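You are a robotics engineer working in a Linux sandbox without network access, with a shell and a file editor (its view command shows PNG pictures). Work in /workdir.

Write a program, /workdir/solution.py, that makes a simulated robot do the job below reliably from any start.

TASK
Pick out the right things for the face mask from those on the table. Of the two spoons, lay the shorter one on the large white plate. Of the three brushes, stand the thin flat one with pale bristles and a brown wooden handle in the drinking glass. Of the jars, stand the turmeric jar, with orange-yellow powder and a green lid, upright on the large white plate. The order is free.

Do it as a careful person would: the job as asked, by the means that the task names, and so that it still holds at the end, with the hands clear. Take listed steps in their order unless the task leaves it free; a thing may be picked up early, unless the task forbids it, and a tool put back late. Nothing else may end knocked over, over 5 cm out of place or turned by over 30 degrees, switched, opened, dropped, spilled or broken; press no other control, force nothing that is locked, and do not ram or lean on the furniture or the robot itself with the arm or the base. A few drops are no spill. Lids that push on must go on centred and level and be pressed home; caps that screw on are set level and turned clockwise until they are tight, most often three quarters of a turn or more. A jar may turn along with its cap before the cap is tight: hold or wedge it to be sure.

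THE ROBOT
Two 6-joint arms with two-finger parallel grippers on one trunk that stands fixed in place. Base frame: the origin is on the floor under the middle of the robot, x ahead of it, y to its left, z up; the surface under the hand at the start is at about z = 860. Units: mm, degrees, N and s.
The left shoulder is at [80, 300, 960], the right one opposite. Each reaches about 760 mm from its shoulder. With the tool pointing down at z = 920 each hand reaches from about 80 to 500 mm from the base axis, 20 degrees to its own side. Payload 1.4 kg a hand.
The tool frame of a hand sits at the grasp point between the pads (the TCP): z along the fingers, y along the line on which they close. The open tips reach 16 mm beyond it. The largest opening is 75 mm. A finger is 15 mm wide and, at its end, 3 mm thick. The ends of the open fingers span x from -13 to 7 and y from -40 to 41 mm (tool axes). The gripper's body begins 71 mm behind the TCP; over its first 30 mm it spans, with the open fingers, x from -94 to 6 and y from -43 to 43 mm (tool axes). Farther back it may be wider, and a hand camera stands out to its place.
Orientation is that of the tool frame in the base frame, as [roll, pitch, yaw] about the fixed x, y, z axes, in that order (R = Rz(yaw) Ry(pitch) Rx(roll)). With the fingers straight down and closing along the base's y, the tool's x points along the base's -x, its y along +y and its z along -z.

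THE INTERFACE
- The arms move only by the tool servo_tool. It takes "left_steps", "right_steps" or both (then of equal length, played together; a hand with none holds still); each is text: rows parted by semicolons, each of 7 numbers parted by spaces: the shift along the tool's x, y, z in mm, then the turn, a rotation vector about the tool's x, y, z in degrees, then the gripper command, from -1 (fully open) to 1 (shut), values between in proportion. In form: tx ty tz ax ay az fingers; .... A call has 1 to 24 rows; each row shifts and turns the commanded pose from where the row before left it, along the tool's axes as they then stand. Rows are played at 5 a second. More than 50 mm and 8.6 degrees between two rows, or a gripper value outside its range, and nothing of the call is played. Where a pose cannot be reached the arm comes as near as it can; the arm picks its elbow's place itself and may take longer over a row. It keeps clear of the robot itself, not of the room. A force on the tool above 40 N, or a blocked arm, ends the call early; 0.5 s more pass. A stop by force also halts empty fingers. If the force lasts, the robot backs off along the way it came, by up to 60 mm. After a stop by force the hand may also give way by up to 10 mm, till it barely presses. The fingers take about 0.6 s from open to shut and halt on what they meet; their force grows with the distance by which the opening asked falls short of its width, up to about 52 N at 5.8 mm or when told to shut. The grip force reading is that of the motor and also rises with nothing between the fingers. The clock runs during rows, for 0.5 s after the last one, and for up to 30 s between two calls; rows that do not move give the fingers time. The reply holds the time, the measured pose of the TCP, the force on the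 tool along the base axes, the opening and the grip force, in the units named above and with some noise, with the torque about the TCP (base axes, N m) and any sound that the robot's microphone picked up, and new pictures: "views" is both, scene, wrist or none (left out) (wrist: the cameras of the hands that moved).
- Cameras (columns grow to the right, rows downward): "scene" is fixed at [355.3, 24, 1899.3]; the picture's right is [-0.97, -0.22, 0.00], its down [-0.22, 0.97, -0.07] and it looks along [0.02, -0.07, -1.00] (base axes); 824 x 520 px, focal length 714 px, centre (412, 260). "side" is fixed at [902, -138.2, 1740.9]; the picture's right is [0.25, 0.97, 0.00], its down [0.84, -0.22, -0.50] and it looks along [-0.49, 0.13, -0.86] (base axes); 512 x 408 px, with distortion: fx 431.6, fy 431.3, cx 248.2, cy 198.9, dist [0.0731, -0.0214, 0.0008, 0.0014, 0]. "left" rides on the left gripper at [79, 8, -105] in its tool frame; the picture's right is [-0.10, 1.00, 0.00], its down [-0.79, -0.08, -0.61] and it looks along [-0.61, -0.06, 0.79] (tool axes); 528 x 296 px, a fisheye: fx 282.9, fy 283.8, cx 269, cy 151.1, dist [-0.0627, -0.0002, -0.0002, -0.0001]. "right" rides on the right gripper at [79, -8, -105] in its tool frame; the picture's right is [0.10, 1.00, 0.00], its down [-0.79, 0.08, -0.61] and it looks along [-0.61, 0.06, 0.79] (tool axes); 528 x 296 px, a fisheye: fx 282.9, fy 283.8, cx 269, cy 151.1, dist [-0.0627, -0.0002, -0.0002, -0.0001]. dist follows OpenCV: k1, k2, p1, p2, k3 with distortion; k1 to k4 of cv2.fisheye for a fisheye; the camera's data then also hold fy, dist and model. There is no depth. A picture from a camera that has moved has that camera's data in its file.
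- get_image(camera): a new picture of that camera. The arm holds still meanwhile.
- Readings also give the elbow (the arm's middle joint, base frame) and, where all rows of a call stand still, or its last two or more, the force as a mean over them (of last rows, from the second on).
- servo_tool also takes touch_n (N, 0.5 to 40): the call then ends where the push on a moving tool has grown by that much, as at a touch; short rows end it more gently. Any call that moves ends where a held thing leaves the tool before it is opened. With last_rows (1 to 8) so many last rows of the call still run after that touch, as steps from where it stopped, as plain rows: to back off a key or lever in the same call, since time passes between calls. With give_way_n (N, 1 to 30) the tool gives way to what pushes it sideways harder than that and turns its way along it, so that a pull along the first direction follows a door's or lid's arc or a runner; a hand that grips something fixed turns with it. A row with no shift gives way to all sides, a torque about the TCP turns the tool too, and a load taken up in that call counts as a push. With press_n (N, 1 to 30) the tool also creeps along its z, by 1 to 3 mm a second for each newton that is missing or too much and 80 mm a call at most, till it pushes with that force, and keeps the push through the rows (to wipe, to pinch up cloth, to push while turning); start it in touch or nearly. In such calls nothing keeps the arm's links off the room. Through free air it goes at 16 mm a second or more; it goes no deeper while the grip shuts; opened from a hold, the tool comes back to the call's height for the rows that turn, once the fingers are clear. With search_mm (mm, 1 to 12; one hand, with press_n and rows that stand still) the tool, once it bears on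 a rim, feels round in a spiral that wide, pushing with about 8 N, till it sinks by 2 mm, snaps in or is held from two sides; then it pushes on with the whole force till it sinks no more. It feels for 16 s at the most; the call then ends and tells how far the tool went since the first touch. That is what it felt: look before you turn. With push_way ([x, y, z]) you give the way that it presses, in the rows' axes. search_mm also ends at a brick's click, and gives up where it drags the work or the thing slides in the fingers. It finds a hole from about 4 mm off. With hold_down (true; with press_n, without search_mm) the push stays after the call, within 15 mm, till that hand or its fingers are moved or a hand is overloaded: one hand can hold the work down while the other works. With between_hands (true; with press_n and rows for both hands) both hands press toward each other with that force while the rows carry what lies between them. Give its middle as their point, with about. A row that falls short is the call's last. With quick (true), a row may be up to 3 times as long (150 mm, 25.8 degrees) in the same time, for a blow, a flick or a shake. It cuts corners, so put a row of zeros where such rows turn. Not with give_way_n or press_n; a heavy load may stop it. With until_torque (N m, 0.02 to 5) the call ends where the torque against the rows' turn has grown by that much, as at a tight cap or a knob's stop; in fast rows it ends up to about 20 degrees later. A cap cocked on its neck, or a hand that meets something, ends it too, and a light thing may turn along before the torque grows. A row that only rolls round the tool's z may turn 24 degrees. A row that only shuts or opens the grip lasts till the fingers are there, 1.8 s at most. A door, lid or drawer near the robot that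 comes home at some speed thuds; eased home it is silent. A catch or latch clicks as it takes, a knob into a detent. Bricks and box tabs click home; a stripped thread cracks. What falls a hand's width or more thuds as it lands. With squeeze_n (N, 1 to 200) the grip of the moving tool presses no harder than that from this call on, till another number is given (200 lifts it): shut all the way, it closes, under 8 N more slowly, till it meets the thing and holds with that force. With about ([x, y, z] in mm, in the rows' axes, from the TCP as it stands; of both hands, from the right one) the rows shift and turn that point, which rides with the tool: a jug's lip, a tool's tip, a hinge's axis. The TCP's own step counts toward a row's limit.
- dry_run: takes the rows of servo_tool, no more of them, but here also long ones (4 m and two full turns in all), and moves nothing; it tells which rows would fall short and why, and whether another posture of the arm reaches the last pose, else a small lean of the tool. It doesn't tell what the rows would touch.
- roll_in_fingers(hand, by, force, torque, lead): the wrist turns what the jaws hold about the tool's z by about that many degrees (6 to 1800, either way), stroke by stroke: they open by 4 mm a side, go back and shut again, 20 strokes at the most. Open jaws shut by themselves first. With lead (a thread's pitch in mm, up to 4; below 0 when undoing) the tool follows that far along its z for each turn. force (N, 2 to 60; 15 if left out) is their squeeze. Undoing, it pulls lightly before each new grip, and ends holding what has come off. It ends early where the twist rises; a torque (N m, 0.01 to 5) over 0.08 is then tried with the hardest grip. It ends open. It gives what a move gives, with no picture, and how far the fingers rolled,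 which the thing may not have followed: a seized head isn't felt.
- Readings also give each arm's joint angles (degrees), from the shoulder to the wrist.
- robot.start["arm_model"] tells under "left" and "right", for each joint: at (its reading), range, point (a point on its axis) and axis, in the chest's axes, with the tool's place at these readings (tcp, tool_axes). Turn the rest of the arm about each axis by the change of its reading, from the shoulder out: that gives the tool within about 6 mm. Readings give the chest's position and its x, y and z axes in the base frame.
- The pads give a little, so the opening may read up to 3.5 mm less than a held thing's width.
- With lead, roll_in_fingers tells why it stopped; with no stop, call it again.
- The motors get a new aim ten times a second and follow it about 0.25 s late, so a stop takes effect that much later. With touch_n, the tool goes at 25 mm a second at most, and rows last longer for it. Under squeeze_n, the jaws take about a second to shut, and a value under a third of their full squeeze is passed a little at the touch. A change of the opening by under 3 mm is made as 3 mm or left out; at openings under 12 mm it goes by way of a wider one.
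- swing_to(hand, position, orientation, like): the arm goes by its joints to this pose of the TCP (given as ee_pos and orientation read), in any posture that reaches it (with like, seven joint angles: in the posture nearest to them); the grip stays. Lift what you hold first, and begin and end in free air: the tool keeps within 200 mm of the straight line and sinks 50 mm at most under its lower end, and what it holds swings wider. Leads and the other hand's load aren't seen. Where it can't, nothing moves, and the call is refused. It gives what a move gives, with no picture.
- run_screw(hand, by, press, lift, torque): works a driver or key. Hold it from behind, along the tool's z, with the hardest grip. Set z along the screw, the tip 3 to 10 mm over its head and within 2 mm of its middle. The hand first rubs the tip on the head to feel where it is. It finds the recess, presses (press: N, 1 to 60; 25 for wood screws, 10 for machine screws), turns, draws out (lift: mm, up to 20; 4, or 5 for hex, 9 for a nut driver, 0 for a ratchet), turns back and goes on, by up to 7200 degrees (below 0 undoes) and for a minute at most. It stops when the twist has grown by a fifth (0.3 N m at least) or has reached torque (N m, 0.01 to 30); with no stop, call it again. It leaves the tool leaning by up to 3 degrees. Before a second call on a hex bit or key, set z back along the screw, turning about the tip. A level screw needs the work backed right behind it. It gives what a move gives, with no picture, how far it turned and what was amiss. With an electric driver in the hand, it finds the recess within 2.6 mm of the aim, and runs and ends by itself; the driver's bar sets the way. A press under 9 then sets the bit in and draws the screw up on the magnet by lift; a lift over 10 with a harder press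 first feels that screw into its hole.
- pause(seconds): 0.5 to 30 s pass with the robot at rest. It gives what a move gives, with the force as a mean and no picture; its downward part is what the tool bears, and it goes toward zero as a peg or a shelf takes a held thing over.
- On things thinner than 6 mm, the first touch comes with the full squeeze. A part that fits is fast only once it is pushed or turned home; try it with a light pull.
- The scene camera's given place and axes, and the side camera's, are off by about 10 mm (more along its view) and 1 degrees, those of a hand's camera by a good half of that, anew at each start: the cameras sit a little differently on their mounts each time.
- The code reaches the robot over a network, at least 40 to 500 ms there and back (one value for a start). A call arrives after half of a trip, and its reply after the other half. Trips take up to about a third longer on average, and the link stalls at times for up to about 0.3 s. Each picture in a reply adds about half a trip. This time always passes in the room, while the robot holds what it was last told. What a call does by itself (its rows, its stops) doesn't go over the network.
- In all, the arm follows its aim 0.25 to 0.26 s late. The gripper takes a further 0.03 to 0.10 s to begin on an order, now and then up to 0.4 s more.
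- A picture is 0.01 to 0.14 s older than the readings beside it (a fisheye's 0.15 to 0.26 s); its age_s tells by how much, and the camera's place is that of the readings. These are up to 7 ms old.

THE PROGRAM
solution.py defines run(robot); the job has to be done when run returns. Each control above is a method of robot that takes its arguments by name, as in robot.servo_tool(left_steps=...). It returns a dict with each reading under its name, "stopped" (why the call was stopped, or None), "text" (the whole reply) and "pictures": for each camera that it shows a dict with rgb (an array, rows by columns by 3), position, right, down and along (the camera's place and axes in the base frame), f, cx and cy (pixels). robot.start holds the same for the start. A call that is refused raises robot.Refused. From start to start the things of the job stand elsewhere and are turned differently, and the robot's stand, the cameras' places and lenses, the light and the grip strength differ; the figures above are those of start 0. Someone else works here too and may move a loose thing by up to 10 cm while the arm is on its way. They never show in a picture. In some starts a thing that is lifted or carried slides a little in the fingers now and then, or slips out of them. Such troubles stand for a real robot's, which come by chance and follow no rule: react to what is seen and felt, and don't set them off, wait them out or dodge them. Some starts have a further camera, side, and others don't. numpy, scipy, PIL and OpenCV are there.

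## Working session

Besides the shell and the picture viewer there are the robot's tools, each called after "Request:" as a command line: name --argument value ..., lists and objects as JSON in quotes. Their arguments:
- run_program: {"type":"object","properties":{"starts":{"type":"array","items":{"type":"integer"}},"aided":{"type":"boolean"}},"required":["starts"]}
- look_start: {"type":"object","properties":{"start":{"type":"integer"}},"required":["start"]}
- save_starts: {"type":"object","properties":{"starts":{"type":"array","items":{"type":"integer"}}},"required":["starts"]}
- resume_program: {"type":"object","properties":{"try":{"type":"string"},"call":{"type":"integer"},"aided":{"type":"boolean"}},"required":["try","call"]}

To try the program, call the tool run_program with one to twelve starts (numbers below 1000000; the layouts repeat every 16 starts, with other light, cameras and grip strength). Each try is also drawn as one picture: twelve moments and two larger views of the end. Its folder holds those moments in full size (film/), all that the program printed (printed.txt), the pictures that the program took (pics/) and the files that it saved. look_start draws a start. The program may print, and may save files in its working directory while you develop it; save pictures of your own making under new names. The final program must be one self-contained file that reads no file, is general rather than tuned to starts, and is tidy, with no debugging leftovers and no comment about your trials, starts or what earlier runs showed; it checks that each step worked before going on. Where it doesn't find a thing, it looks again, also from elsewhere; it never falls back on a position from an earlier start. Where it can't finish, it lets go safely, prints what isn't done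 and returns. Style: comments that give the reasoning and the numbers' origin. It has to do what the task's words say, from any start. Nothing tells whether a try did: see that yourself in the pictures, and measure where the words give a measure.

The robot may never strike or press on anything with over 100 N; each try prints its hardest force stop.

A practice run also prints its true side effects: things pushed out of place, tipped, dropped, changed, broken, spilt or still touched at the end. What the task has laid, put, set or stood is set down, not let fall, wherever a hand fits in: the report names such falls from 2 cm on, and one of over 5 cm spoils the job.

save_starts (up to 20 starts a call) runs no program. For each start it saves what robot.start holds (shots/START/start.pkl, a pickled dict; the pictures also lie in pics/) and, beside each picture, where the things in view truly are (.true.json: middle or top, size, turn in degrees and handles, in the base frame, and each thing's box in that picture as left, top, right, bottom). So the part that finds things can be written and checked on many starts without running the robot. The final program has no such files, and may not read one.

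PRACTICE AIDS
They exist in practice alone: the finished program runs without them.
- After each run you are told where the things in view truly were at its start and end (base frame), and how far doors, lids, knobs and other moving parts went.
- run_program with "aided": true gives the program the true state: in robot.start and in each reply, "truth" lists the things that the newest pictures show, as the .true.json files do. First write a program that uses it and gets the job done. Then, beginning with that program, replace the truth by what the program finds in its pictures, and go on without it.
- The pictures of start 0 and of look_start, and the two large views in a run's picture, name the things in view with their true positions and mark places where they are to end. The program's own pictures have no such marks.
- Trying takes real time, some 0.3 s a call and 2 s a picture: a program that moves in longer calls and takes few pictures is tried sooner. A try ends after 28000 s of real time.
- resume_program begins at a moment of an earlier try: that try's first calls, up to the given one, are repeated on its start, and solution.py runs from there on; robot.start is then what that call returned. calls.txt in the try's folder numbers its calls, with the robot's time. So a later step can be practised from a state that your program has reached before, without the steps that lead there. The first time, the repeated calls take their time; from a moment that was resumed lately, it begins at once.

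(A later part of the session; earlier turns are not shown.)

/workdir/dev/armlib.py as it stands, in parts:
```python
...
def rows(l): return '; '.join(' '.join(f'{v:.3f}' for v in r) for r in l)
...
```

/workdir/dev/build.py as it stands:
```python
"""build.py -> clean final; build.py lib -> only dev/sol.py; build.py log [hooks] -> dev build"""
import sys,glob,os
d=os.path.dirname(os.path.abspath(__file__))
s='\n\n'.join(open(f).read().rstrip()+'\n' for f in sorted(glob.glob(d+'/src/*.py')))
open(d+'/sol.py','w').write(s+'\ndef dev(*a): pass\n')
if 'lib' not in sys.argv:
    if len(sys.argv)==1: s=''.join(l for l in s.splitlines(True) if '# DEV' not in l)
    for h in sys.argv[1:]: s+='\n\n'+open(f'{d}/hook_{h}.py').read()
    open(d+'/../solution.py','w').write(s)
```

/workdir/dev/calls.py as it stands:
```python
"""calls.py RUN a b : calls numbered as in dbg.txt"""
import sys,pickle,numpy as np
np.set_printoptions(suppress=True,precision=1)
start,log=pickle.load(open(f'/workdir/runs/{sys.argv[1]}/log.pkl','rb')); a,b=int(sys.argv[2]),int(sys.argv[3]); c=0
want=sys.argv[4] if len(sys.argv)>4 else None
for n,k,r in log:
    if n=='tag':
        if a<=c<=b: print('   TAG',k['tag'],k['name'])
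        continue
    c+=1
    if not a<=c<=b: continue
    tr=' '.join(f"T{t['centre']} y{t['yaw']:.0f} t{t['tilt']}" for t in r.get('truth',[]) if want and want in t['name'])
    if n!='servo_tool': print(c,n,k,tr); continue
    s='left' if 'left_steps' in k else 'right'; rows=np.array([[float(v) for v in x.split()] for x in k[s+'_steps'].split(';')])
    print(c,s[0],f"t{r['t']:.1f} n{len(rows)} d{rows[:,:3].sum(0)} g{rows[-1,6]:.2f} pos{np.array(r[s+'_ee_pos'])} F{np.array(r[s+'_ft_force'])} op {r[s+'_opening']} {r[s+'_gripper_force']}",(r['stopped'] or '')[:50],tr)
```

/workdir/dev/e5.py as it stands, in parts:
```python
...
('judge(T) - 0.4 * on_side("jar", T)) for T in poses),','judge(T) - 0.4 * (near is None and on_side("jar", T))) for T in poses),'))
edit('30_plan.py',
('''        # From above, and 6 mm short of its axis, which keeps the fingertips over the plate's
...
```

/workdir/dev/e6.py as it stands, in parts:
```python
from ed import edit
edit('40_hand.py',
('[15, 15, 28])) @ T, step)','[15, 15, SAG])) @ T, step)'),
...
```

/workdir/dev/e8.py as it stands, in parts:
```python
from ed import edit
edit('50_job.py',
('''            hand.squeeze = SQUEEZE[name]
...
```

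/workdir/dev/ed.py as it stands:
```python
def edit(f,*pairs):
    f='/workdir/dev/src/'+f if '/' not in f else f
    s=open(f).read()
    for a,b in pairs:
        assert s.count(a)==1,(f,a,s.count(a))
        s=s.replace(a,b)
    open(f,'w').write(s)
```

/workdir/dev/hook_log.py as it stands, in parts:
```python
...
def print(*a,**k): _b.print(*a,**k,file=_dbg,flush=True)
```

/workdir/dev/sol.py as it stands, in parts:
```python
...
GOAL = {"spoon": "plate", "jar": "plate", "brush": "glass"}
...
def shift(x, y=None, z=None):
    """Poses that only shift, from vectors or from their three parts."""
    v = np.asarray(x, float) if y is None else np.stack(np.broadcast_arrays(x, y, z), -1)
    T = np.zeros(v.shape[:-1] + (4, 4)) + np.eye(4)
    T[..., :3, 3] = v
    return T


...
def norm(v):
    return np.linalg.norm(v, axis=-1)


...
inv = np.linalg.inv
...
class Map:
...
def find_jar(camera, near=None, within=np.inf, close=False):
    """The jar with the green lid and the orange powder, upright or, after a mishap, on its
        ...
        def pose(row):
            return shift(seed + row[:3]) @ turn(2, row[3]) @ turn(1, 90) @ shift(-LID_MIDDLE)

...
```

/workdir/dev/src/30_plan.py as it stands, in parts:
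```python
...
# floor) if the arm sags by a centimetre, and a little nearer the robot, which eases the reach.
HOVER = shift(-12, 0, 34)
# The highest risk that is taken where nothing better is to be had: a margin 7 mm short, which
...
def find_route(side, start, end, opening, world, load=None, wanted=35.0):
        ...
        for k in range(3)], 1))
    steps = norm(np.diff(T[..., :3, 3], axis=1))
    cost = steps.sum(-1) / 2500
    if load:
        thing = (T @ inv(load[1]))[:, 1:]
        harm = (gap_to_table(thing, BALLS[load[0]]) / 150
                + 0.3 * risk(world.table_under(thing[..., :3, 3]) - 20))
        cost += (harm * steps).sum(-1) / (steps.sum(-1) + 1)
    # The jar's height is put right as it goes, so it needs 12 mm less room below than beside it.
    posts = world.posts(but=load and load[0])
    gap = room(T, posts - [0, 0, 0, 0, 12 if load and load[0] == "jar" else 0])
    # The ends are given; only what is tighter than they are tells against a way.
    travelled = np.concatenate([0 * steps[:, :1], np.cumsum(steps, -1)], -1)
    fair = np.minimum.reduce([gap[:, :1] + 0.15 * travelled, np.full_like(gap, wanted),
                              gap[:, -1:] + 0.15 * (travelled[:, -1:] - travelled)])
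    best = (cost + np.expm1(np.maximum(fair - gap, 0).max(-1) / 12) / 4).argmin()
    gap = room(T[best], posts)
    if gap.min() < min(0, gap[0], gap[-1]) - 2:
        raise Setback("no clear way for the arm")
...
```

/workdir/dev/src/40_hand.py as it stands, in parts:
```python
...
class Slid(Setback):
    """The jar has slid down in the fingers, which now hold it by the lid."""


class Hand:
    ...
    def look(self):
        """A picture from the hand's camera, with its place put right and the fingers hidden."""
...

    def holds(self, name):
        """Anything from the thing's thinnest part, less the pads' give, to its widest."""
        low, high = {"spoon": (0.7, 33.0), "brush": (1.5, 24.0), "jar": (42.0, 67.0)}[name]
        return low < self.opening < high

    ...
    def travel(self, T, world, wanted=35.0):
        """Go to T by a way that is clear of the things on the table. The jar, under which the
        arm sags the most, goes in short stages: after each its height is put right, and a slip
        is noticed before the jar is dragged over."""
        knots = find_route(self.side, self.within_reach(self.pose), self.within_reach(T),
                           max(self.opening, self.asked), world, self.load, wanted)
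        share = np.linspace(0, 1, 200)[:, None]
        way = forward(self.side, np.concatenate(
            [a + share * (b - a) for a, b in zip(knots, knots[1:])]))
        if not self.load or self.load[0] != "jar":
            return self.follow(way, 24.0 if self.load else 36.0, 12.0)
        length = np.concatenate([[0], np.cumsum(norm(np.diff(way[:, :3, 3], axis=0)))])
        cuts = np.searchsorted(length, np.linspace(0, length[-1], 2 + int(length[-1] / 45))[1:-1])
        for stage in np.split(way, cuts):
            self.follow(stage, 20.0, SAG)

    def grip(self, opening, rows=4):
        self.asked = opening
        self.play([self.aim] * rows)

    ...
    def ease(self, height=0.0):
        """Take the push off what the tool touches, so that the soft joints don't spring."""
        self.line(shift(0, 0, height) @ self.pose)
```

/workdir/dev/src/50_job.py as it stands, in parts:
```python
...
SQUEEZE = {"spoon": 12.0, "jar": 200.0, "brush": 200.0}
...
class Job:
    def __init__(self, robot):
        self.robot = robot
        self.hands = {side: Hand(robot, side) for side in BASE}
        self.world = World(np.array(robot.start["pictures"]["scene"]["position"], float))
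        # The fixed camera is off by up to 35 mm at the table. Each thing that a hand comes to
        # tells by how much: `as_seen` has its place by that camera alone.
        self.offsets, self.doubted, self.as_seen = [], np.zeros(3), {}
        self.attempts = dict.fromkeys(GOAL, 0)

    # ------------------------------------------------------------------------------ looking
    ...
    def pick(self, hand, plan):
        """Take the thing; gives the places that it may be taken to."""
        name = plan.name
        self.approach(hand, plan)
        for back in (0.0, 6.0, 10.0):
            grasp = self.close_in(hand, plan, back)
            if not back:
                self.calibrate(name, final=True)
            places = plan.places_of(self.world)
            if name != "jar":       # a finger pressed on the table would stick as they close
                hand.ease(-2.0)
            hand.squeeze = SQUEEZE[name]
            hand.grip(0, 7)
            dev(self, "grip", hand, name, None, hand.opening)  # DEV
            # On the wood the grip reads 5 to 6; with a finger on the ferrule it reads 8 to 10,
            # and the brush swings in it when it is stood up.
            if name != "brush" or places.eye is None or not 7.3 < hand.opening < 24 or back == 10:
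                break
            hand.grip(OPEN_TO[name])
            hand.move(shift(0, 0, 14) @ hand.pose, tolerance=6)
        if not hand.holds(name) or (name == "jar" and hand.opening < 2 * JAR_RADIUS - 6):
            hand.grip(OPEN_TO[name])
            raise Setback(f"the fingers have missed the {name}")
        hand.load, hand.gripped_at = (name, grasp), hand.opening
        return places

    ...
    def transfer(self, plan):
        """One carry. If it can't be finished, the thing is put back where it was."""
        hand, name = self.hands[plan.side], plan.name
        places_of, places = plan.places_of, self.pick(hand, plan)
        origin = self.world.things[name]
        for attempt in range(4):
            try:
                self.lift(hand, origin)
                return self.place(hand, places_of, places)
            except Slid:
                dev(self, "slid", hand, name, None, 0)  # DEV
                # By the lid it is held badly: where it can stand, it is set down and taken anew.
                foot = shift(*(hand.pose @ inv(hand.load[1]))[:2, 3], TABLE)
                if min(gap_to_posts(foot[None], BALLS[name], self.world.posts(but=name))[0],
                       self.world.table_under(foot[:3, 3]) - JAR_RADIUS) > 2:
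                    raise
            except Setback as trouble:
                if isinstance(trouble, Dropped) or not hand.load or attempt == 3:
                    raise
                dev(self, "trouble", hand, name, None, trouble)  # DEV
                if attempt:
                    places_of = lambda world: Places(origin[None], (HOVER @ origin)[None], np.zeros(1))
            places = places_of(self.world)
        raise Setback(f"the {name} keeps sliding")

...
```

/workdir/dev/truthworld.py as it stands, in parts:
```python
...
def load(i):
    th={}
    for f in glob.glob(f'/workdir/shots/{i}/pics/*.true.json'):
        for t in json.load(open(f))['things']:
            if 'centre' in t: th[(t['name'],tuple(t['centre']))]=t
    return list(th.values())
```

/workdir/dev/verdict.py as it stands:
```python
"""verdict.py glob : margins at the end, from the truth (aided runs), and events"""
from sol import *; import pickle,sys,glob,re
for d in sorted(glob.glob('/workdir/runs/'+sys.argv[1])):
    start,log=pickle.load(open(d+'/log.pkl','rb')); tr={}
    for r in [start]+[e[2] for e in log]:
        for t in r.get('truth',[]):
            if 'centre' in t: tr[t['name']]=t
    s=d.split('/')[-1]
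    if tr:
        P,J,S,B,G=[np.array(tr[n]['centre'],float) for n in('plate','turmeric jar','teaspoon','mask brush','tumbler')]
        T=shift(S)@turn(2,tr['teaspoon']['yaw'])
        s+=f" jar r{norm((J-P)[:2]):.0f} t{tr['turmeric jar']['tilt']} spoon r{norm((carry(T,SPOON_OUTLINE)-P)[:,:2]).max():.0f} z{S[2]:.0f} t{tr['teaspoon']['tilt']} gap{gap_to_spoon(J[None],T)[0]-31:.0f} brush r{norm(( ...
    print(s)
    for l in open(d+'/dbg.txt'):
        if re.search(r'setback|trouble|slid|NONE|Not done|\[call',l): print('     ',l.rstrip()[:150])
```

View /workdir/dev/out/s.png

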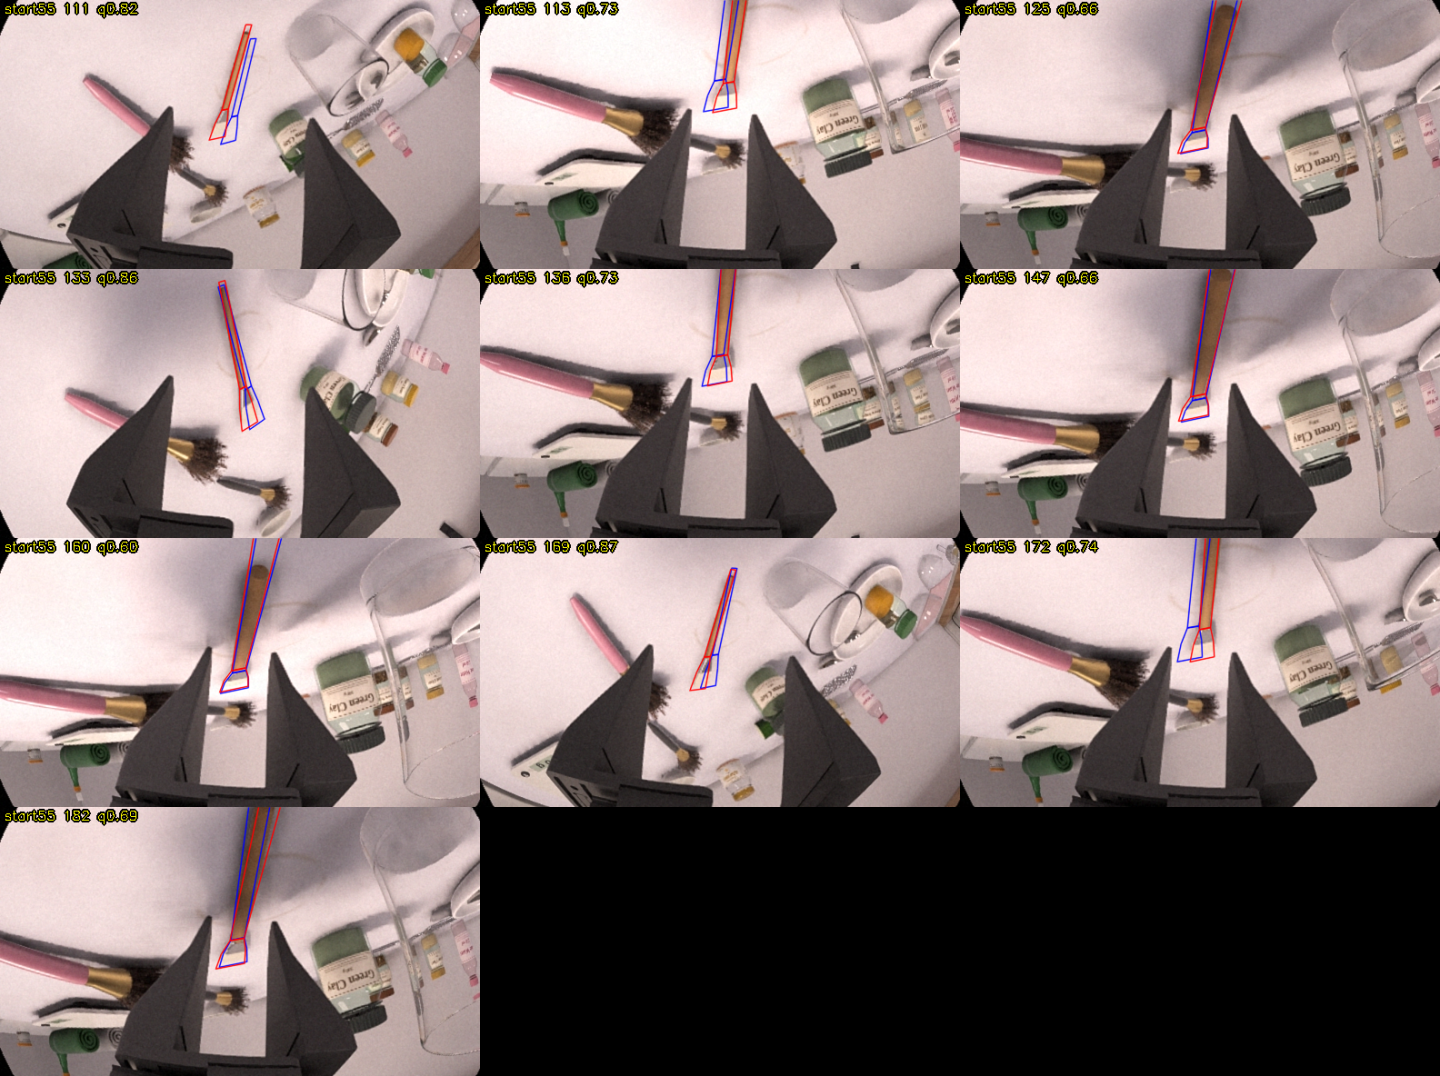

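```bash
cd /workdir/dev; cat > jarsag.py <<'E'
"""jarsag.py glob : true lowest point of the carried jar against the one by readings; clearance over the rim"""
from sol import *; import pickle,sys,glob,os
allr=[]
for pat in sys.argv[1:]:
  for d in sorted(glob.glob('/workdir/runs/'+pat)):
    start,log=pickle.load(open(d+'/log.pkl','rb')); load=None; rows=[]; P=None; pend=None
    for i,(n,k,r) in enumerate(log):
        if n=='tag':
            if k['name']=='jar' and k['tag']=='grip': pend=k
            if k['tag'] in('goal','setback','down','slid'): load=None; pend=None
            continue
        for t in r.get('truth',[]):
            if t['name']=='plate': P=np.array(t['centre'][:2])
        if pend is not None and load is None: load=(pend['side'],inv(pend['world']['things']['jar'])@pend['pose'])
        if load and n=='servo_tool':
            j=[t for t in r.get('truth',[]) if t['name']=='turmeric jar']
            if not j: continue
            T=shift(r[load[0]+'_ee_pos']); T[:3,:3]=Rotation.from_euler('xyz',r[load[0]+'_orientation'],degrees=True).as_matrix()
            J=T@inv(load[1]); c=np.array(j[0]['centre']); tl=np.radians(j[0]['tilt'])
            low=c[2]-46*np.cos(tl)-27*np.sin(tl)-860
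            rows.append((J[2,3]-860,low,norm(c[:2]-P),j[0]['tilt']))
    if not rows: continue
    a=np.array(rows); air=a[:,0]>25; over=(a[:,2]<145)&(a[:,2]>75)
    if air.any():
        e=(a[:,0]-a[:,1])[air]; allr.append((d.split('/')[-1],np.median(e),e.max(),a[over,1].min() if over.any() else np.nan,a[over,0].min() if over.any() else np.nan,a[air,1].max()))
for r in sorted(allr,key=lambda r:r[3] if r[3]==r[3] else 99)[:16]: print(r[0],'sag median %.0f max %.0f | over rim true %.0f read %.0f | highest %.0f'%r[1:])
print('median sag pct',np.percentile([r[1] for r in allr],[0,10,50,90,100]).round(),'over rim',np.nanpercentile([r[3] for r in allr],[0,10,50,90,100]).round(),'highest',np.percentile([r[5] for r in allr],[0,10,50,90,100]).round())
E
python3 jarsag.py '019_*' '020_*' '021_*' '022_*'
cat > cants.py <<'E'
from sol import *; import pickle,sys,glob,os
for pat in sys.argv[1:]:
  for d in sorted(glob.glob('/workdir/runs/'+pat)):
    if not os.path.exists(d+'/log.pkl'): continue
    start,log=pickle.load(open(d+'/log.pkl','rb'))
    for i,(n,k,r) in enumerate(log):
        if n=='tag' and k['tag']=='grip' and k['name']!='jar':
            c=np.degrees(np.arcsin(k['pose'][2,1])); s=k['side']
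            prev=[e[2] for e in log[:i] if e[0]=='servo_tool'][-2:]
            dz=prev[1][s+'_ee_pos'][2]-prev[0][s+'_ee_pos'][2]
            if abs(c)>5 or k['x']<4 or dz>1.5: print(d.split('/')[-1],k['name'],'cant %.0f lean %.0f op %.1f rise %.1f'%(c,np.degrees(np.arcsin(-k['pose'][2,0])),k['x'],dz))
E
python3 cants.py '017_*' '019_*' '020_*' '021_*' '022_*' | head -40
```

```text
022_start55 sag median 23 max 32 | over rim true 4 read 36 | highest 48
021_start2 sag median 9 max 11 | over rim true 31 read 39 | highest 44
020_start45 sag median 6 max 7 | over rim true 33 read 38 | highest 44
019_start34 sag median 8 max 9 | over rim true 33 read 41 | highest 39
020_start50 sag median 8 max 9 | over rim true 33 read 41 | highest 45
021_start5 sag median 5 max 6 | over rim true 34 read 39 | highest 42
020_start46 sag median 5 max 7 | over rim true 34 read 39 | highest 42
021_start9 sag median -7 max -5 | over rim true 34 read 28 | highest 51
020_start53 sag median 6 max 7 | over rim true 35 read 40 | highest 39
022_start61 sag median 7 max 7 | over rim true 35 read 41 | highest 38
019_start33 sag median 2 max 3 | over rim true 35 read 37 | highest 41
020_start48 sag median 3 max 5 | over rim true 35 read 37 | highest 47
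022_start62 sag median 7 max 8 | over rim true 35 read 41 | highest 52
019_start37 sag median 6 max 8 | over rim true 36 read 42 | highest 40
022_start58 sag median 5 max 6 | over rim true 36 read 39 | highest 39
022_start63 sag median 3 max 3 | over rim true 36 read 39 | highest 45
median sag pct [-11.  -6.   3.   8.  23.] over rim [ 4. 33. 37. 47. 64.] highest [38. 39. 45. 52. 65.]
017_start7 brush cant 9 lean 40 op 5.7 rise -0.6
019_start20 spoon cant -2 lean 10 op 2.6 rise -0.7
019_start36 spoon cant -2 lean 15 op 2.9 rise -0.6
019_start39 brush cant 16 lean 34 op 5.8 rise -2.6
021_start2 brush cant -2 lean -15 op 5.7 rise 2.6
022_start55 brush cant 17 lean 35 op 0.0 rise 2.4
022_start55 brush cant 17 lean 30 op 0.0 rise 4.7
022_start55 brush cant 17 lean 29 op 0.0 rise 1.6
022_start55 brush cant 17 lean 29 op 0.0 rise 2.4
022_start55 brush cant 18 lean 35 op 0.0 rise 3.4
022_start55 brush cant 17 lean 39 op 0.0 rise 1.2
022_start55 brush cant 17 lean 39 op 4.6 rise -1.4
022_start55 brush cant 17 lean 30 op 0.0 rise 4.6
022_start55 brush cant 17 lean 30 op 0.0 rise 6.1
```

```bash
cd /workdir/dev; cat > jarop.py <<'E'
from sol import *; import pickle,sys,glob,os
out=[]
for pat in sys.argv[1:]:
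  for d in sorted(glob.glob('/workdir/runs/'+pat)):
    if not os.path.exists(d+'/log.pkl'): continue
    start,log=pickle.load(open(d+'/log.pkl','rb')); g=None
    for n,k,r in log:
        if n=='tag':
            if k['name']=='jar' and k['tag']=='grip': g=k; ops=[]; h=(inv(k['world']['things']['jar'])@k['pose'])[2,3]
            elif g and k['tag'] in('setback','down','slid'):
                out.append((d.split('/')[-1],g['x'],h,min(ops+[99])-g['x'],k['tag'],np.round(ops,1))); g=None
        elif g and n=='servo_tool': ops.append(r[g['side']+'_opening'])
out.sort(key=lambda o:o[3])
for o in out[:16]: print(o[0],'at %.1f h%.0f drop %.1f'%o[1:4],o[4],o[5][:12])
print(len(out),np.percentile([o[3] for o in out if o[4]=='down'],[0,10,50,90,100]),'heights',np.percentile([o[2] for o in out],[0,10,50,90,100]).round(),'op',np.percentile([o[1] for o in out],[0,10,50,90,100]))
E
python3 jarop.py '013_*' '017_*' '019_*' '020_*' '021_*' '022_*'
```

```text
017_start20 at 61.1 h41 drop -61.1 setback [60.8 60.8 60.8 60.8 60.8  0. ]
020_start42 at 60.8 h46 drop -12.1 setback [60.8 48.7]
022_start55 at 60.8 h45 drop -12.0 slid [58.7 58.7 58.7 58.7 58.7 58.6 58.  57.9 48.8]
013_start19 at 62.0 h50 drop -2.2 down [61.6 61.6 61.6 61.6 61.6 60.8 60.8 60.8 59.8 59.8 59.8 59.8]
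019_start34 at 60.8 h49 drop -2.2 down [60.8 60.8 60.2 60.2 60.2 59.8 58.6 58.6 58.6 58.6 58.6 58.6]
020_start43 at 60.2 h49 drop -1.3 down [60.2 60.2 59.5 59.5 59.5 59.5 59.5 59.5 59.5 59.5 59.5 59.5]
017_start26 at 61.0 h43 drop -1.2 down [61.  61.  61.  61.  61.  61.  61.  59.8 59.8 59.8 59.8 59.8]
021_start2 at 60.3 h47 drop -0.9 down [60.3 60.3 60.3 60.3 60.3 60.3 60.3 60.3 60.3 60.3 59.4 59.4]
021_start9 at 60.5 h52 drop -0.9 down [60.5 60.5 60.5 60.5 60.5 60.5 60.5 60.3 59.6 59.6 59.6 59.6]
019_start20 at 60.6 h41 drop -0.8 down [60.6 60.6 60.6 60.6 60.6 60.6 60.6 59.8 59.8 59.8 59.8 59.8]
020_start51 at 62.2 h49 drop -0.8 down [61.4 61.4 61.4 61.4 61.4 61.4 61.4 61.4 61.4 61.4 61.4 61.4]
020_start50 at 60.2 h48 drop -0.7 down [60.2 60.2 60.2 60.2 60.2 60.2 60.2 60.2 60.2 60.2 59.5 59.5]
020_start49 at 60.7 h55 drop -0.6 down [60.7 60.7 60.7 60.1 60.1 60.1 60.1 60.1 60.1 60.1 60.1 60.1]
017_start22 at 60.1 h49 drop -0.5 down [60.1 60.1 60.1 60.1 60.1 60.1 60.1 60.1 60.1 60.1 60.1 60.1]
019_start36 at 61.2 h45 drop -0.4 down [60.8 60.8 60.8 60.8 60.8 60.8 60.8 60.8 60.8 60.8 60.8 60.8]
021_start10 at 61.2 h48 drop -0.4 down [61.2 61.2 61.2 61.2 61.2 60.8 60.8 60.8 60.8 60.8 60.8 60.8]
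69 [-2.2 -0.8  0.   0.   0. ] heights [41. 44. 48. 53. 58.] op [59.  59.5 60.5 61.2 62.2]
```

```bash
cd /workdir/dev; cat > /tmp/e3.py <<'E'
import sys; sys.path.insert(0,'/workdir/dev')
from ed import edit
edit('40_hand.py',
('''    """The jar has slid down in the fingers, which now hold it by the lid."""''','''    """The jar has slid down in the fingers, and hangs lower than planned."""'''),
('''    def holds(self, name):''','''    def look_at_jar(self):
        """A slide along the jar's straight wall hardly shows in the opening, but it would let
        the jar catch on the plate's rim. The fit is steady to about 4 mm."""
        expected = self.pose @ inv(self.load[1])
        T, quality = find_jar(self.look(), expected, 40, close=True)
        print("   inhand", round(quality, 2), None if T is None else (T - expected)[:3, 3])  # DEV
        if quality > 0.3 and T[2, 3] < expected[2, 3] - 8:
            self.load = ("jar", shift(0, 0, (expected - T)[2, 3]) @ self.load[1])
            raise Slid("the jar has slid down in the fingers")

    def holds(self, name):'''),
('''        for stage in np.split(way, cuts):
''','''        for stage in np.split(way, cuts):
            self.look_at_jar()
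'''))
edit('30_plan.py',
("HOVER = shift(-12, 0, 34)","HOVER = shift(-12, 0, 37)"),
("needs 12 mm less room","needs 9 mm less room"),
("12 if load and","9 if load and"))
edit('50_job.py',
('''        self.attempts = dict.fromkeys(GOAL, 0)
''','''        self.attempts, self.misses = dict.fromkeys(GOAL, 0), dict.fromkeys(GOAL, 0)
'''),
('''            if name != "jar":       # a finger pressed on the table would stick as they close
                hand.ease(-2.0)
            hand.squeeze = SQUEEZE[name]
            hand.grip(0, 7)
''','''            if name != "jar":
                # A finger pressed on the table sticks as they close, so the push is taken off.
                # But a canted hand has to sink meanwhile, or the pads ride over the handle.
                hand.ease(-np.clip(48 * abs(hand.pose[2, 1]) + 6 * self.misses[name], 2, 18))
            self.misses[name] += not back       # until the grip is seen to hold
            hand.squeeze = SQUEEZE[name]
            hand.grip(0, 7)
'''),
('''        hand.load, hand.gripped_at = (name, grasp), hand.opening
''','''        hand.load, hand.gripped_at, self.misses[name] = (name, grasp), hand.opening, 0
'''),
("# By the lid it is held badly: where","# Now it is held badly: where"))
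E
python3 /tmp/e3.py; python3 build.py log dev
```

```text
(no output)
```

Request:
run_program --starts '[55,71,87,103,66,67,68,69]' --aided true

```text
start 55: the program ran to its end; ended at 408 s after 244 calls; force stops 0; side effects: none; picture: runs/023_start55/film.png
truly, at the start (base frame, mm): mask brush middle [612.0, -102.0, 864.0], turned -32.0 degrees; tumbler middle [590.0, 10.0, 906.0], turned -90.0 degrees; turmeric jar middle [444.0, 89.0, 906.0], turned 92.0 degrees; plate middle [667.0, 189.0, 871.0], turned -175.0 degrees; teaspoon middle [416.0, 329.0, 867.0], turned -63.0 degrees; makeup brush middle [570.0, -200.0, 876.0], turned 0.0 degrees; lid middle [444.0, 89.0, 949.0], turned 92.0 degrees; kitchen scale tare button middle [640.0, -459.0, 879.0], slid to -0.0 (shut 0.0, open 2.0); kitchen scale middle [730.0, -410.0, 869.0], turned -94.0 degrees; small glass bowl middle [690.0, 450.0, 884.0], turned -90.0 degrees; makeup brush middle [790.0, -230.0, 876.0], turned 0.0 degrees; green clay jar middle [750.0, -50.0, 906.0], turned -90.0 degrees; lid middle [750.0, -50.0, 949.0], turned -90.0 degrees
truly, at the end (base frame, mm): mask brush middle [606.0, 23.0, 938.0], turned 52.0 degrees; tumbler middle [590.0, 10.0, 906.0], turned -90.0 degrees; turmeric jar middle [640.0, 197.0, 912.0], turned 82.0 degrees; plate middle [667.0, 189.0, 871.0], turned -175.0 degrees; teaspoon middle [712.0, 189.0, 873.0], turned -95.0 degrees; kitchen scale tare button middle [640.0, -459.0, 879.0], slid to -0.0 (shut 0.0, open 2.0)
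truly, parts that move: kitchen scale tare button slides from 0 (shut) to 2 (open) mm: -0 at the start, -0 to -0 on the way, -0 at the end

start 71: the program ran to its end; ended at 240 s after 165 calls; force stops 0; side effects: none; picture: runs/023_start71/film.png
truly, at the start (base frame, mm): mask brush middle [612.0, -102.0, 864.0], turned -32.0 degrees; tumbler middle [590.0, 10.0, 906.0], turned -90.0 degrees; turmeric jar middle [444.0, 89.0, 906.0], turned 92.0 degrees; plate middle [667.0, 189.0, 871.0], turned -175.0 degrees; teaspoon middle [416.0, 329.0, 867.0], turned -63.0 degrees; makeup brush middle [570.0, -200.0, 876.0], turned 0.0 degrees; lid middle [444.0, 89.0, 949.0], turned 92.0 degrees; kitchen scale tare button middle [640.0, -459.0, 879.0], slid to -0.0 (shut 0.0, open 2.0); kitchen scale middle [730.0, -410.0, 869.0], turned -94.0 degrees; small glass bowl middle [690.0, 450.0, 884.0], turned -90.0 degrees; makeup brush middle [790.0, -230.0, 876.0], turned 0.0 degrees; green clay jar middle [750.0, -50.0, 906.0], turned -90.0 degrees; lid middle [750.0, -50.0, 949.0], turned -90.0 degrees
truly, at the end (base frame, mm): mask brush middle [610.0, 5.0, 937.0], turned -10.0 degrees; tumbler middle [590.0, 10.0, 906.0], turned -90.0 degrees; turmeric jar middle [642.0, 197.0, 912.0], turned 130.0 degrees; plate middle [667.0, 189.0, 871.0], turned -175.0 degrees; teaspoon middle [713.0, 187.0, 873.0], turned -95.0 degrees; kitchen scale tare button middle [640.0, -459.0, 879.0], slid to -0.0 (shut 0.0, open 2.0)
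truly, parts that move: kitchen scale tare button slides from 0 (shut) to 2 (open) mm: -0 at the start, -0 to -0 on the way, -0 at the end

start 87: the program ran to its end; ended at 265 s after 174 calls; force stops 0; side effects: none; picture: runs/023_start87/film.png
truly, at the start (base frame, mm): mask brush middle [612.0, -102.0, 864.0], turned -32.0 degrees; tumbler middle [590.0, 10.0, 906.0], turned -90.0 degrees; turmeric jar middle [444.0, 89.0, 906.0], turned 92.0 degrees; plate middle [667.0, 189.0, 871.0], turned -175.0 degrees; teaspoon middle [416.0, 329.0, 867.0], turned -63.0 degrees; makeup brush middle [570.0, -200.0, 876.0], turned 0.0 degrees; lid middle [444.0, 89.0, 949.0], turned 92.0 degrees; kitchen scale tare button middle [640.0, -459.0, 879.0], slid to -0.0 (shut 0.0, open 2.0); kitchen scale middle [730.0, -410.0, 869.0], turned -94.0 degrees; small glass bowl middle [690.0, 450.0, 884.0], turned -90.0 degrees; makeup brush middle [790.0, -230.0, 876.0], turned 0.0 degrees; green clay jar middle [750.0, -50.0, 906.0], turned -90.0 degrees; lid middle [750.0, -50.0, 949.0], turned -90.0 degrees
truly, at the end (base frame, mm): mask brush middle [610.0, 12.0, 937.0], turned 9.0 degrees; tumbler middle [590.0, 10.0, 906.0], turned -90.0 degrees; turmeric jar middle [638.0, 185.0, 912.0], turned 130.0 degrees; plate middle [667.0, 189.0, 871.0], turned -175.0 degrees; teaspoon middle [715.0, 181.0, 873.0], turned -94.0 degrees; kitchen scale tare button middle [640.0, -459.0, 879.0], slid to -0.0 (shut 0.0, open 2.0)
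truly, parts that move: kitchen scale tare button slides from 0 (shut) to 2 (open) mm: -0 at the start, -0 to -0 on the way, -0 at the end

start 103: the program ran to its end; ended at 324 s after 220 calls; force stops 0; side effects: none; picture: runs/023_start103/film.png
truly, at the start (base frame, mm): mask brush middle [612.0, -102.0, 864.0], turned -32.0 degrees; tumbler middle [590.0, 10.0, 906.0], turned -90.0 degrees; turmeric jar middle [444.0, 89.0, 906.0], turned 92.0 degrees; plate middle [667.0, 189.0, 871.0], turned -175.0 degrees; teaspoon middle [416.0, 329.0, 867.0], turned -63.0 degrees; makeup brush middle [570.0, -200.0, 876.0], turned 0.0 degrees; lid middle [444.0, 89.0, 949.0], turned 92.0 degrees; kitchen scale tare button middle [640.0, -459.0, 879.0], slid to -0.0 (shut 0.0, open 2.0); kitchen scale middle [730.0, -410.0, 869.0], turned -94.0 degrees; small glass bowl middle [690.0, 450.0, 884.0], turned -90.0 degrees; makeup brush middle [790.0, -230.0, 876.0], turned 0.0 degrees; green clay jar middle [750.0, -50.0, 906.0], turned -90.0 degrees; lid middle [750.0, -50.0, 949.0], turned -90.0 degrees
truly, at the end (base frame, mm): mask brush middle [610.0, 6.0, 938.0], turned -25.0 degrees; tumbler middle [590.0, 10.0, 906.0], turned -90.0 degrees; turmeric jar middle [637.0, 210.0, 912.0], turned 122.0 degrees; plate middle [667.0, 189.0, 871.0], turned -175.0 degrees; teaspoon middle [706.0, 194.0, 873.0], turned -95.0 degrees; kitchen scale tare button middle [640.0, -459.0, 879.0], slid to -0.0 (shut 0.0, open 2.0)
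truly, parts that move: kitchen scale tare button slides from 0 (shut) to 2 (open) mm: -0 at the start, -0 to -0 on the way, -0 at the end

start 66: the program ran to its end; ended at 251 s after 174 calls; force stops 0; side effects: none; picture: runs/023_start66/film.png
truly, at the start (base frame, mm): mask brush middle [495.0, -198.0, 864.0], turned 150.0 degrees; tumbler middle [658.0, -217.0, 906.0], turned 84.0 degrees; turmeric jar middle [419.0, -41.0, 906.0], turned 173.0 degrees; plate middle [669.0, 58.0, 871.0], turned 134.0 degrees; teaspoon middle [435.0, 230.0, 867.0], turned -82.0 degrees; makeup brush middle [620.0, -300.0, 876.0], turned 0.0 degrees; lid middle [419.0, -41.0, 949.0], turned 173.0 degrees; small glass bowl middle [740.0, 350.0, 884.0], turned -90.0 degrees; kitchen scale tare button middle [690.0, -559.0, 879.0], slid to -0.0 (shut 0.0, open 2.0); green clay jar middle [800.0, -150.0, 906.0], turned -90.0 degrees; lid middle [800.0, -150.0, 949.0], turned -90.0 degrees; tea strainer middle [730.0, 550.0, 884.0], turned 75.0 degrees; kitchen scale middle [780.0, -510.0, 869.0], turned -94.0 degrees
truly, at the end (base frame, mm): mask brush middle [677.0, -223.0, 937.0], turned -18.0 degrees; tumbler middle [658.0, -217.0, 906.0], turned 84.0 degrees; turmeric jar middle [635.0, 67.0, 912.0], turned -170.0 degrees; plate middle [669.0, 58.0, 871.0], turned 134.0 degrees; teaspoon middle [699.0, 52.0, 873.0], turned 61.0 degrees
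truly, parts that move: kitchen scale tare button slides from 0 (shut) to 2 (open) mm: -0 at the start, -0 to -0 on the way, -0 at the end

start 67: the program ran to its end; ended at 290 s after 181 calls; force stops 0; side effects: none; picture: runs/023_start67/film.png
truly, at the start (base frame, mm): mask brush middle [517.0, -275.0, 864.0], turned -172.0 degrees; tumbler middle [619.0, -178.0, 906.0], turned -117.0 degrees; turmeric jar middle [463.0, -180.0, 906.0], turned -169.0 degrees; plate middle [688.0, 103.0, 871.0], turned 5.0 degrees; teaspoon middle [473.0, 76.0, 867.0], turned 111.0 degrees; small glass bowl middle [740.0, 300.0, 884.0], turned -90.0 degrees; kitchen scale tare button middle [690.0, -609.0, 879.0], slid to -0.0 (shut 0.0, open 2.0); makeup brush middle [620.0, -350.0, 876.0], turned 0.0 degrees; lid middle [463.0, -180.0, 949.0], turned -169.0 degrees; tea strainer middle [730.0, 500.0, 884.0], turned 75.0 degrees
truly, at the end (base frame, mm): mask brush middle [639.0, -182.0, 937.0], turned -15.0 degrees; tumbler middle [619.0, -178.0, 906.0], turned -117.0 degrees; turmeric jar middle [641.0, 108.0, 912.0], turned -140.0 degrees; plate middle [688.0, 103.0, 871.0], turned 5.0 degrees; teaspoon middle [714.0, 88.0, 873.0], turned 69.0 degrees; makeup brush middle [620.0, -350.0, 876.0], turned 0.0 degrees
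truly, parts that move: kitchen scale tare button slides from 0 (shut) to 2 (open) mm: -0 at the start, -0 to -0 on the way, -0 at the end

start 68: the program ran to its end; ended at 206 s after 130 calls; force stops 0; side effects: none; picture: runs/023_start68/film.png
truly, at the start (base frame, mm): mask brush middle [458.0, -227.0, 864.0], turned 129.0 degrees; tumbler middle [621.0, -109.0, 906.0], turned 6.0 degrees; turmeric jar middle [445.0, -41.0, 906.0], turned -167.0 degrees; plate middle [654.0, 83.0, 871.0], turned 81.0 degrees; teaspoon middle [418.0, 194.0, 867.0], turned -86.0 degrees; makeup brush middle [620.0, -350.0, 876.0], turned 0.0 degrees; lid middle [445.0, -41.0, 949.0], turned -167.0 degrees; small glass bowl middle [740.0, 300.0, 884.0], turned -90.0 degrees; tea strainer middle [730.0, 500.0, 884.0], turned 75.0 degrees; green clay jar middle [800.0, -200.0, 906.0], turned -90.0 degrees; lid middle [800.0, -200.0, 949.0], turned -90.0 degrees; kitchen scale tare button middle [690.0, -609.0, 879.0], slid to -0.0 (shut 0.0, open 2.0)
truly, at the end (base frame, mm): mask brush middle [639.0, -99.0, 938.0], turned 44.0 degrees; tumbler middle [621.0, -109.0, 906.0], turned 6.0 degrees; turmeric jar middle [618.0, 95.0, 912.0], turned -147.0 degrees; plate middle [654.0, 83.0, 871.0], turned 81.0 degrees; teaspoon middle [681.0, 69.0, 873.0], turned 58.0 degrees
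truly, parts that move: kitchen scale tare button slides from 0 (shut) to 2 (open) mm: -0 at the start, -0 to -0 on the way, -0 at the end

start 69: the program ran to its end; ended at 227 s after 152 calls; force stops 0; side effects: none; picture: runs/023_start69/film.png
truly, at the start (base frame, mm): mask brush middle [409.0, -109.0, 864.0], turned 6.0 degrees; tumbler middle [509.0, -3.0, 906.0], turned -59.0 degrees; turmeric jar middle [374.0, -32.0, 906.0], turned 3.0 degrees; plate middle [584.0, 181.0, 871.0], turned 87.0 degrees; teaspoon middle [428.0, 289.0, 867.0], turned 99.0 degrees; makeup brush middle [520.0, -200.0, 876.0], turned 0.0 degrees; kitchen scale tare button middle [590.0, -459.0, 879.0], slid to -0.0 (shut 0.0, open 2.0); lid middle [374.0, -32.0, 949.0], turned 3.0 degrees; kitchen scale middle [680.0, -410.0, 869.0], turned -94.0 degrees; small glass bowl middle [640.0, 450.0, 884.0], turned -90.0 degrees; makeup brush middle [740.0, -230.0, 876.0], turned 0.0 degrees; green clay jar middle [700.0, -50.0, 906.0], turned -90.0 degrees; lid middle [700.0, -50.0, 949.0], turned -90.0 degrees
truly, at the end (base frame, mm): mask brush middle [519.0, 15.0, 938.0], turned 69.0 degrees; tumbler middle [509.0, -3.0, 906.0], turned -59.0 degrees; turmeric jar middle [621.0, 153.0, 912.0], turned 23.0 degrees; plate middle [584.0, 181.0, 871.0], turned 87.0 degrees; teaspoon middle [559.0, 180.0, 873.0], turned -109.0 degrees; kitchen scale tare button middle [590.0, -459.0, 879.0], slid to -0.0 (shut 0.0, open 2.0); small glass bowl middle [640.0, 450.0, 884.0], turned -90.0 degrees; tea strainer middle [630.0, 650.0, 884.0], turned 75.0 degrees; makeup brush middle [520.0, -200.0, 876.0], turned 0.0 degrees
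truly, parts that move: kitchen scale tare button slides from 0 (shut) to 2 (open) mm: -0 at the start, -0 to -0 on the way, -0 at the end
```

```bash
cd /workdir/dev; python3 verdict.py '023_*' | cut -c1-140; for d in ../runs/023_*; do echo -n "${d##*_} "; grep inhand $d/dbg.txt | sed -E 's/ +inhand //; s/\[ *[-0-9.]+ +[-0-9.]+ +([-0-9.]+) *\]/z\1/' | tr '\n' ';'; echo; done; python3 cants.py '023_*'; python3 jarsag.py '023_*'
```

```text
023_start103 jar r37 t0 spoon r87 z873 t18 gap34 brush r20 z938
       21 t31 setback spoon the spoon may have been moved at [419.  333.2 876.6] op 37.8
      124 t184 setback brush the fingers have missed the brush at [ 614.1 -103.5  875.3] op 32.0
023_start55 jar r28 t0 spoon r86 z873 t13 gap36 brush r21 z938
       95 t156 setback brush the brush is not where it was at [ 609.  -104.6  892. ] op 32.0
      108 t184 setback brush the brush is not where it was at [ 610.9 -104.8  891.7] op 31.6
      153 t258 setback brush stopped in row 10 (right hand): the held thing left the tool; the commanded pose is now the measured one at [ 5
023_start66 jar r35 t0 spoon r83 z873 t5 gap27 brush r20 z937
        9 t18 setback spoon the spoon is not where it was at [420.9 224.6 917.7] op 38.1
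023_start67 jar r47 t0 spoon r80 z873 t18 gap39 brush r20 z937
023_start68 jar r38 t0 spoon r77 z873 t18 gap31 brush r21 z938
023_start69 jar r46 t0 spoon r81 z873 t18 gap29 brush r21 z938
       97 t146 setback brush the brush is not where it was at [407.7 -92.  916.5] op 32.3
023_start71 jar r26 t0 spoon r85 z873 t13 gap36 brush r21 z937
023_start87 jar r29 t0 spoon r87 z873 t13 gap39 brush r20 z937
start103 2.02 z-2.5;1.95 z-3.5;1.96 z-3.;1.88 z-4.5;1.95 z-3.5;1.92 z-4.;
start55 1.84 z-0.7;1.83 z-1.5;1.81 z-2.5;1.82 z-1.5;1.79 z-2.8;1.78 z-3.1;
start66 1.23 z-0.9;1.21 z-3.3;1.22 z-3.;1.22 z-3.2;1.26 z-1.9;1.24 z-1.9;
start67 0.83 z-1.9;0.79 z-4.;0.77 z-4.8;0.83 z-2.7;0.85 z-2.7;0.85 z-2.7;0.86 z-3.;0.84 z-2.7;
start68 0.86 z-2.1;0.85 z-3.9;0.9 z-4.2;0.89 z-3.9;0.91 z-3.1;
start69 1.84 z1.1;1.76 z1.3;1.74 z1.4;1.79 z1.3;1.85 z2.3;1.88 z1.7;1.88 z1.7;1.87 z1.7;
start71 1.98 z-2.1;1.97 z-3.2;1.95 z-3.2;1.94 z-3.2;1.95 z-3.2;1.94 z-1.8;
start87 1.92 z-0.7;1.88 z-2.7;1.88 z-1.3;1.87 z-1.3;1.84 z-1.7;
023_start103 brush cant 18 lean 35 op 0.0 rise 3.3
023_start103 brush cant 17 lean 35 op 5.9 rise -2.4
023_start55 brush cant 17 lean 34 op 4.7 rise -1.0
023_start71 brush cant 17 lean 34 op 5.7 rise -2.8
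023_start87 brush cant 16 lean 34 op 5.7 rise -2.2
023_start66 sag median 9 max 10 | over rim true 35 read 43 | highest 46
023_start69 sag median 5 max 6 | over rim true 38 read 42 | highest 44
023_start55 sag median 5 max 5 | over rim true 39 read 43 | highest 44
023_start67 sag median -1 max 1 | over rim true 40 read 40 | highest 58
023_start103 sag median 2 max 2 | over rim true 41 read 43 | highest 46
023_start71 sag median 3 max 4 | over rim true 41 read 43 | highest 43
023_start87 sag median 1 max 1 | over rim true 41 read 42 | highest 45
023_start68 sag median -3 max -2 | over rim true 45 read 43 | highest 47
median sag pct [-3. -1.  2.  6.  9.] over rim [35. 37. 41. 42. 45.] highest [43. 43. 45. 50. 58.]
```

```bash
cd /workdir/dev; sed -n '/plan brush/,$p' ../runs/023_start55/dbg.txt | grep -v note | cut -c1-150 | head -32; python3 calls.py 023_start55 90 95 "mask brush" | cut -c1-150; python3 calls.py 023_start55 150 153 "mask brush" | cut -c1-190;  python3 calls.py 023_start103 119 124 "mask brush" | cut -c1-150
```

```text
 85 t139 plan brush right cost 0.62 lean 33 STAGED
 87 t146 locate brush q0.86 [ 599.1 -102.8  860. ] y-36 d[-14.6  -5.    0. ] TRUE [ 612. -102.  864.] y-32 t0
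 90 t150 locate brush q0.72 [ 607.9 -100.5  860. ] y-33 d[6.3 1.8 0. ] TRUE [ 612. -102.  864.] y-32 t0
 95 t156 locate brush q0.18 [521.9 -49.2 878.9] y145 d[-82.8  49.9  18.9] TRUE [ 612. -102.  864.] y-32 t0
 95 t156 setback brush the brush is not where it was at [ 609.  -104.6  892. ] op 32.0
 99 t166 survey p[667. 191.] g[592.  12.] jD[639. 205.] sD[712. 192.] b[614. -98.]
 99 t166 plan brush right cost 0.62 lean 33 STAGED
101 t174 locate brush q0.86 [ 602.7 -100.9  860. ] y-36 d[-11.   -3.3   0. ] TRUE [ 612. -102.  864.] y-32 t0
103 t178 locate brush q0.69 [606.7 -99.8 860. ] y-33 d[2.3 0.8 0. ] TRUE [ 612. -102.  864.] y-32 t0
108 t184 locate brush q0.18 [524.7 -51.1 878.7] y146 d[-80.9  48.2  18.7] TRUE [ 612. -102.  864.] y-32 t0
108 t184 setback brush the brush is not where it was at [ 610.9 -104.8  891.7] op 31.6
112 t194 survey p[668. 192.] g[592.  12.] jD[639. 205.] sD[712. 192.] b[614. -98.]
112 t194 plan brush right cost 0.62 lean 33 STAGED
114 t202 locate brush q0.87 [ 604.1 -104.3  860. ] y-35 d[-9.6 -6.7  0. ] TRUE [ 612. -102.  864.] y-32 t0
117 t207 locate brush q0.65 [ 609.2 -102.2  860. ] y-33 d[3.3 1.8 0. ] TRUE [ 612. -102.  864.] y-32 t0
129 t221 locate brush q0.66 [594.6 -94.8 862.1] y-35 d[-13.1   6.8   2.1] TRUE [ 612. -102.  864.] y-32 t0
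129 t221 off brush [14.9  2.5  0. ]
148 t245 locate brush q0.61 [594.2 -95.1 862.3] y-34 d[-0.4 -0.3  0.3] TRUE [ 612. -102.  864.] y-32 t0
148 t245 off brush [ 1.1  0.4 -0. ]
148 t245 offset brush [-20.   0.   0.]
150 t252 grip brush 4.7 F56.0 offset [-7.5 -1.5]
153 t258 setback brush stopped in row 10 (right hand): the held thing left the tool; the commanded pose is now the measured one at [ 522.1 -122.9  934
157 t267 survey p[661. 193.] g[586.  14.] jD[633. 205.] sD[706. 195.] b[ 535. -111.]
157 t267 plan brush right cost 0.24 lean 25 STAGED
159 t274 locate brush q0.89 [ 530.9 -119.   860. ] y2 d[-4.  -8.3  0. ] TRUE [ 537. -115.  864.] y3 t0
162 t279 locate brush q0.74 [ 532.8 -120.4  860. ] y2 d[ 1.5 -1.3  0. ] TRUE [ 537. -115.  864.] y3 t0
174 t294 locate brush q0.74 [ 535.  -120.   857.9] y1 d[ 3.   0.5 -2.1] TRUE [ 537. -115.  864.] y3 t0
174 t294 off brush [-2.5 -0.2 -0. ]
174 t294 offset brush [ -7. -11.  -0.]
176 t300 grip brush 5.8 F56.2 offset [-9.5 -5.8]
181 t309 goal glass q1.00 [582.7   9.  860. ] y0 d[-0.9 -0.3  0. ] TRUE [590.  10. 906.] y-90 t0
191 t321 down brush True rest [ 405. -150.  860.] y90 miss [ 2.1  1.6 -0.3] op 5.8 TRUE [ 408. -140.  864.] y92 t2
90 get_image {'camera': 'right'} T[612.0, -102.0, 864.0] y-32 t0
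   TAG locate brush
91 r t153.0 n4 d[-1.6  6.8 18.4] g0.15 pos[ 603.  -104.4  896.2] F[-6.4 -2.8  0.1] op 32.0 0.0  T[612.0, -102.0, 864.0] y-32 t0
92 r t154.1 n2 d[ 0.3 -0.1  4.2] g0.15 pos[ 605.3 -105.2  893.4] F[-4.6 -2.2 -0.1] op 32.0 0.2  T[612.0, -102.0, 864.0] y-32 t0
93 r t155.3 n2 d[ 1.4 -0.4  3.3] g0.15 pos[ 607.1 -105.4  891.3] F[-4.8 -0.9  0.5] op 32.0 0.0  T[612.0, -102.0, 864.0] y-32 t0
94 r t156.5 n2 d[ 2.1 -0.9  2.7] g0.15 pos[ 609.  -104.6  892. ] F[-1.6 -1.2  0.9] op 32.0 0.1  T[612.0, -102.0, 864.0] y-32 t0
95 get_image {'camera': 'right'} T[612.0, -102.0, 864.0] y-32 t0
   TAG locate brush
   TAG setback brush
150 r t251.5 n7 d[0. 0. 0.] g1.00 pos[ 597.5 -101.3  874.3] F[-0.6 -0.3  2. ] op 4.7 56.0  T[612.0, -102.0, 864.0] y-31 t0
   TAG grip brush
151 r t253.5 n6 d[-18.5   6.4 -42.7] g1.00 pos[ 584.  -103.   895.3] F[ 4.7  3.1 -1.7] op 4.7 55.8  T[599.0, -106.0, 884.0] y-31 t2
152 r t255.1 n4 d[-6.8  4.6 -9.1] g1.00 pos[ 585.4 -102.7  909.9] F[ 0.4  0.1 -1.8] op 4.7 55.9  T[600.0, -105.0, 899.0] y-31 t1
153 r t258.4 n22 d[132.7  29.6 -37.7] g1.00 pos[ 522.1 -122.9  934.9] F[-0.5 -0.1  0.7] op 0.0 43.3 stopped in row 10 (right hand): the held thing lef T[537.0, -115.0, 864.0] y3 t0
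   TAG setback brush
119 r t175.1 n2 d[ 2.1 -1.5  2.4] g0.15 pos[ 609.  -106.1  874.9] F[-3.1 -0.7  4.1] op 31.6 0.3  T[612.0, -102.0, 864.0] y-32 t0
120 r t176.1 n2 d[ 2.3 -1.3  2.4] g0.15 pos[ 608.9 -105.7  874.9] F[3.7 3.1 6.8] op 31.6 0.4  T[612.0, -102.0, 864.0] y-32 t0
121 get_image {'camera': 'right'} T[612.0, -102.0, 864.0] y-32 t0
   TAG locate brush
   TAG off brush
   TAG offset brush
122 r t179.4 n3 d[-2.3  3.  -1. ] g0.15 pos[ 609.  -105.6  875. ] F[0.4 1.8 5.2] op 31.6 0.7  T[612.0, -102.0, 864.0] y-32 t0
123 r t182.0 n7 d[0. 0. 0.] g1.00 pos[ 613.2 -104.8  878.3] F[0.4 0.4 3. ] op 0.0 42.8  T[615.0, -98.0, 864.0] y-33 t0
   TAG grip brush
124 r t183.6 n4 d[0. 0. 0.] g0.15 pos[ 614.1 -103.5  875.3] F[-4.7 -2.2  1.4] op 32.0 0.1  T[615.0, -98.0, 864.0] y-33 t0
   TAG setback brush
```

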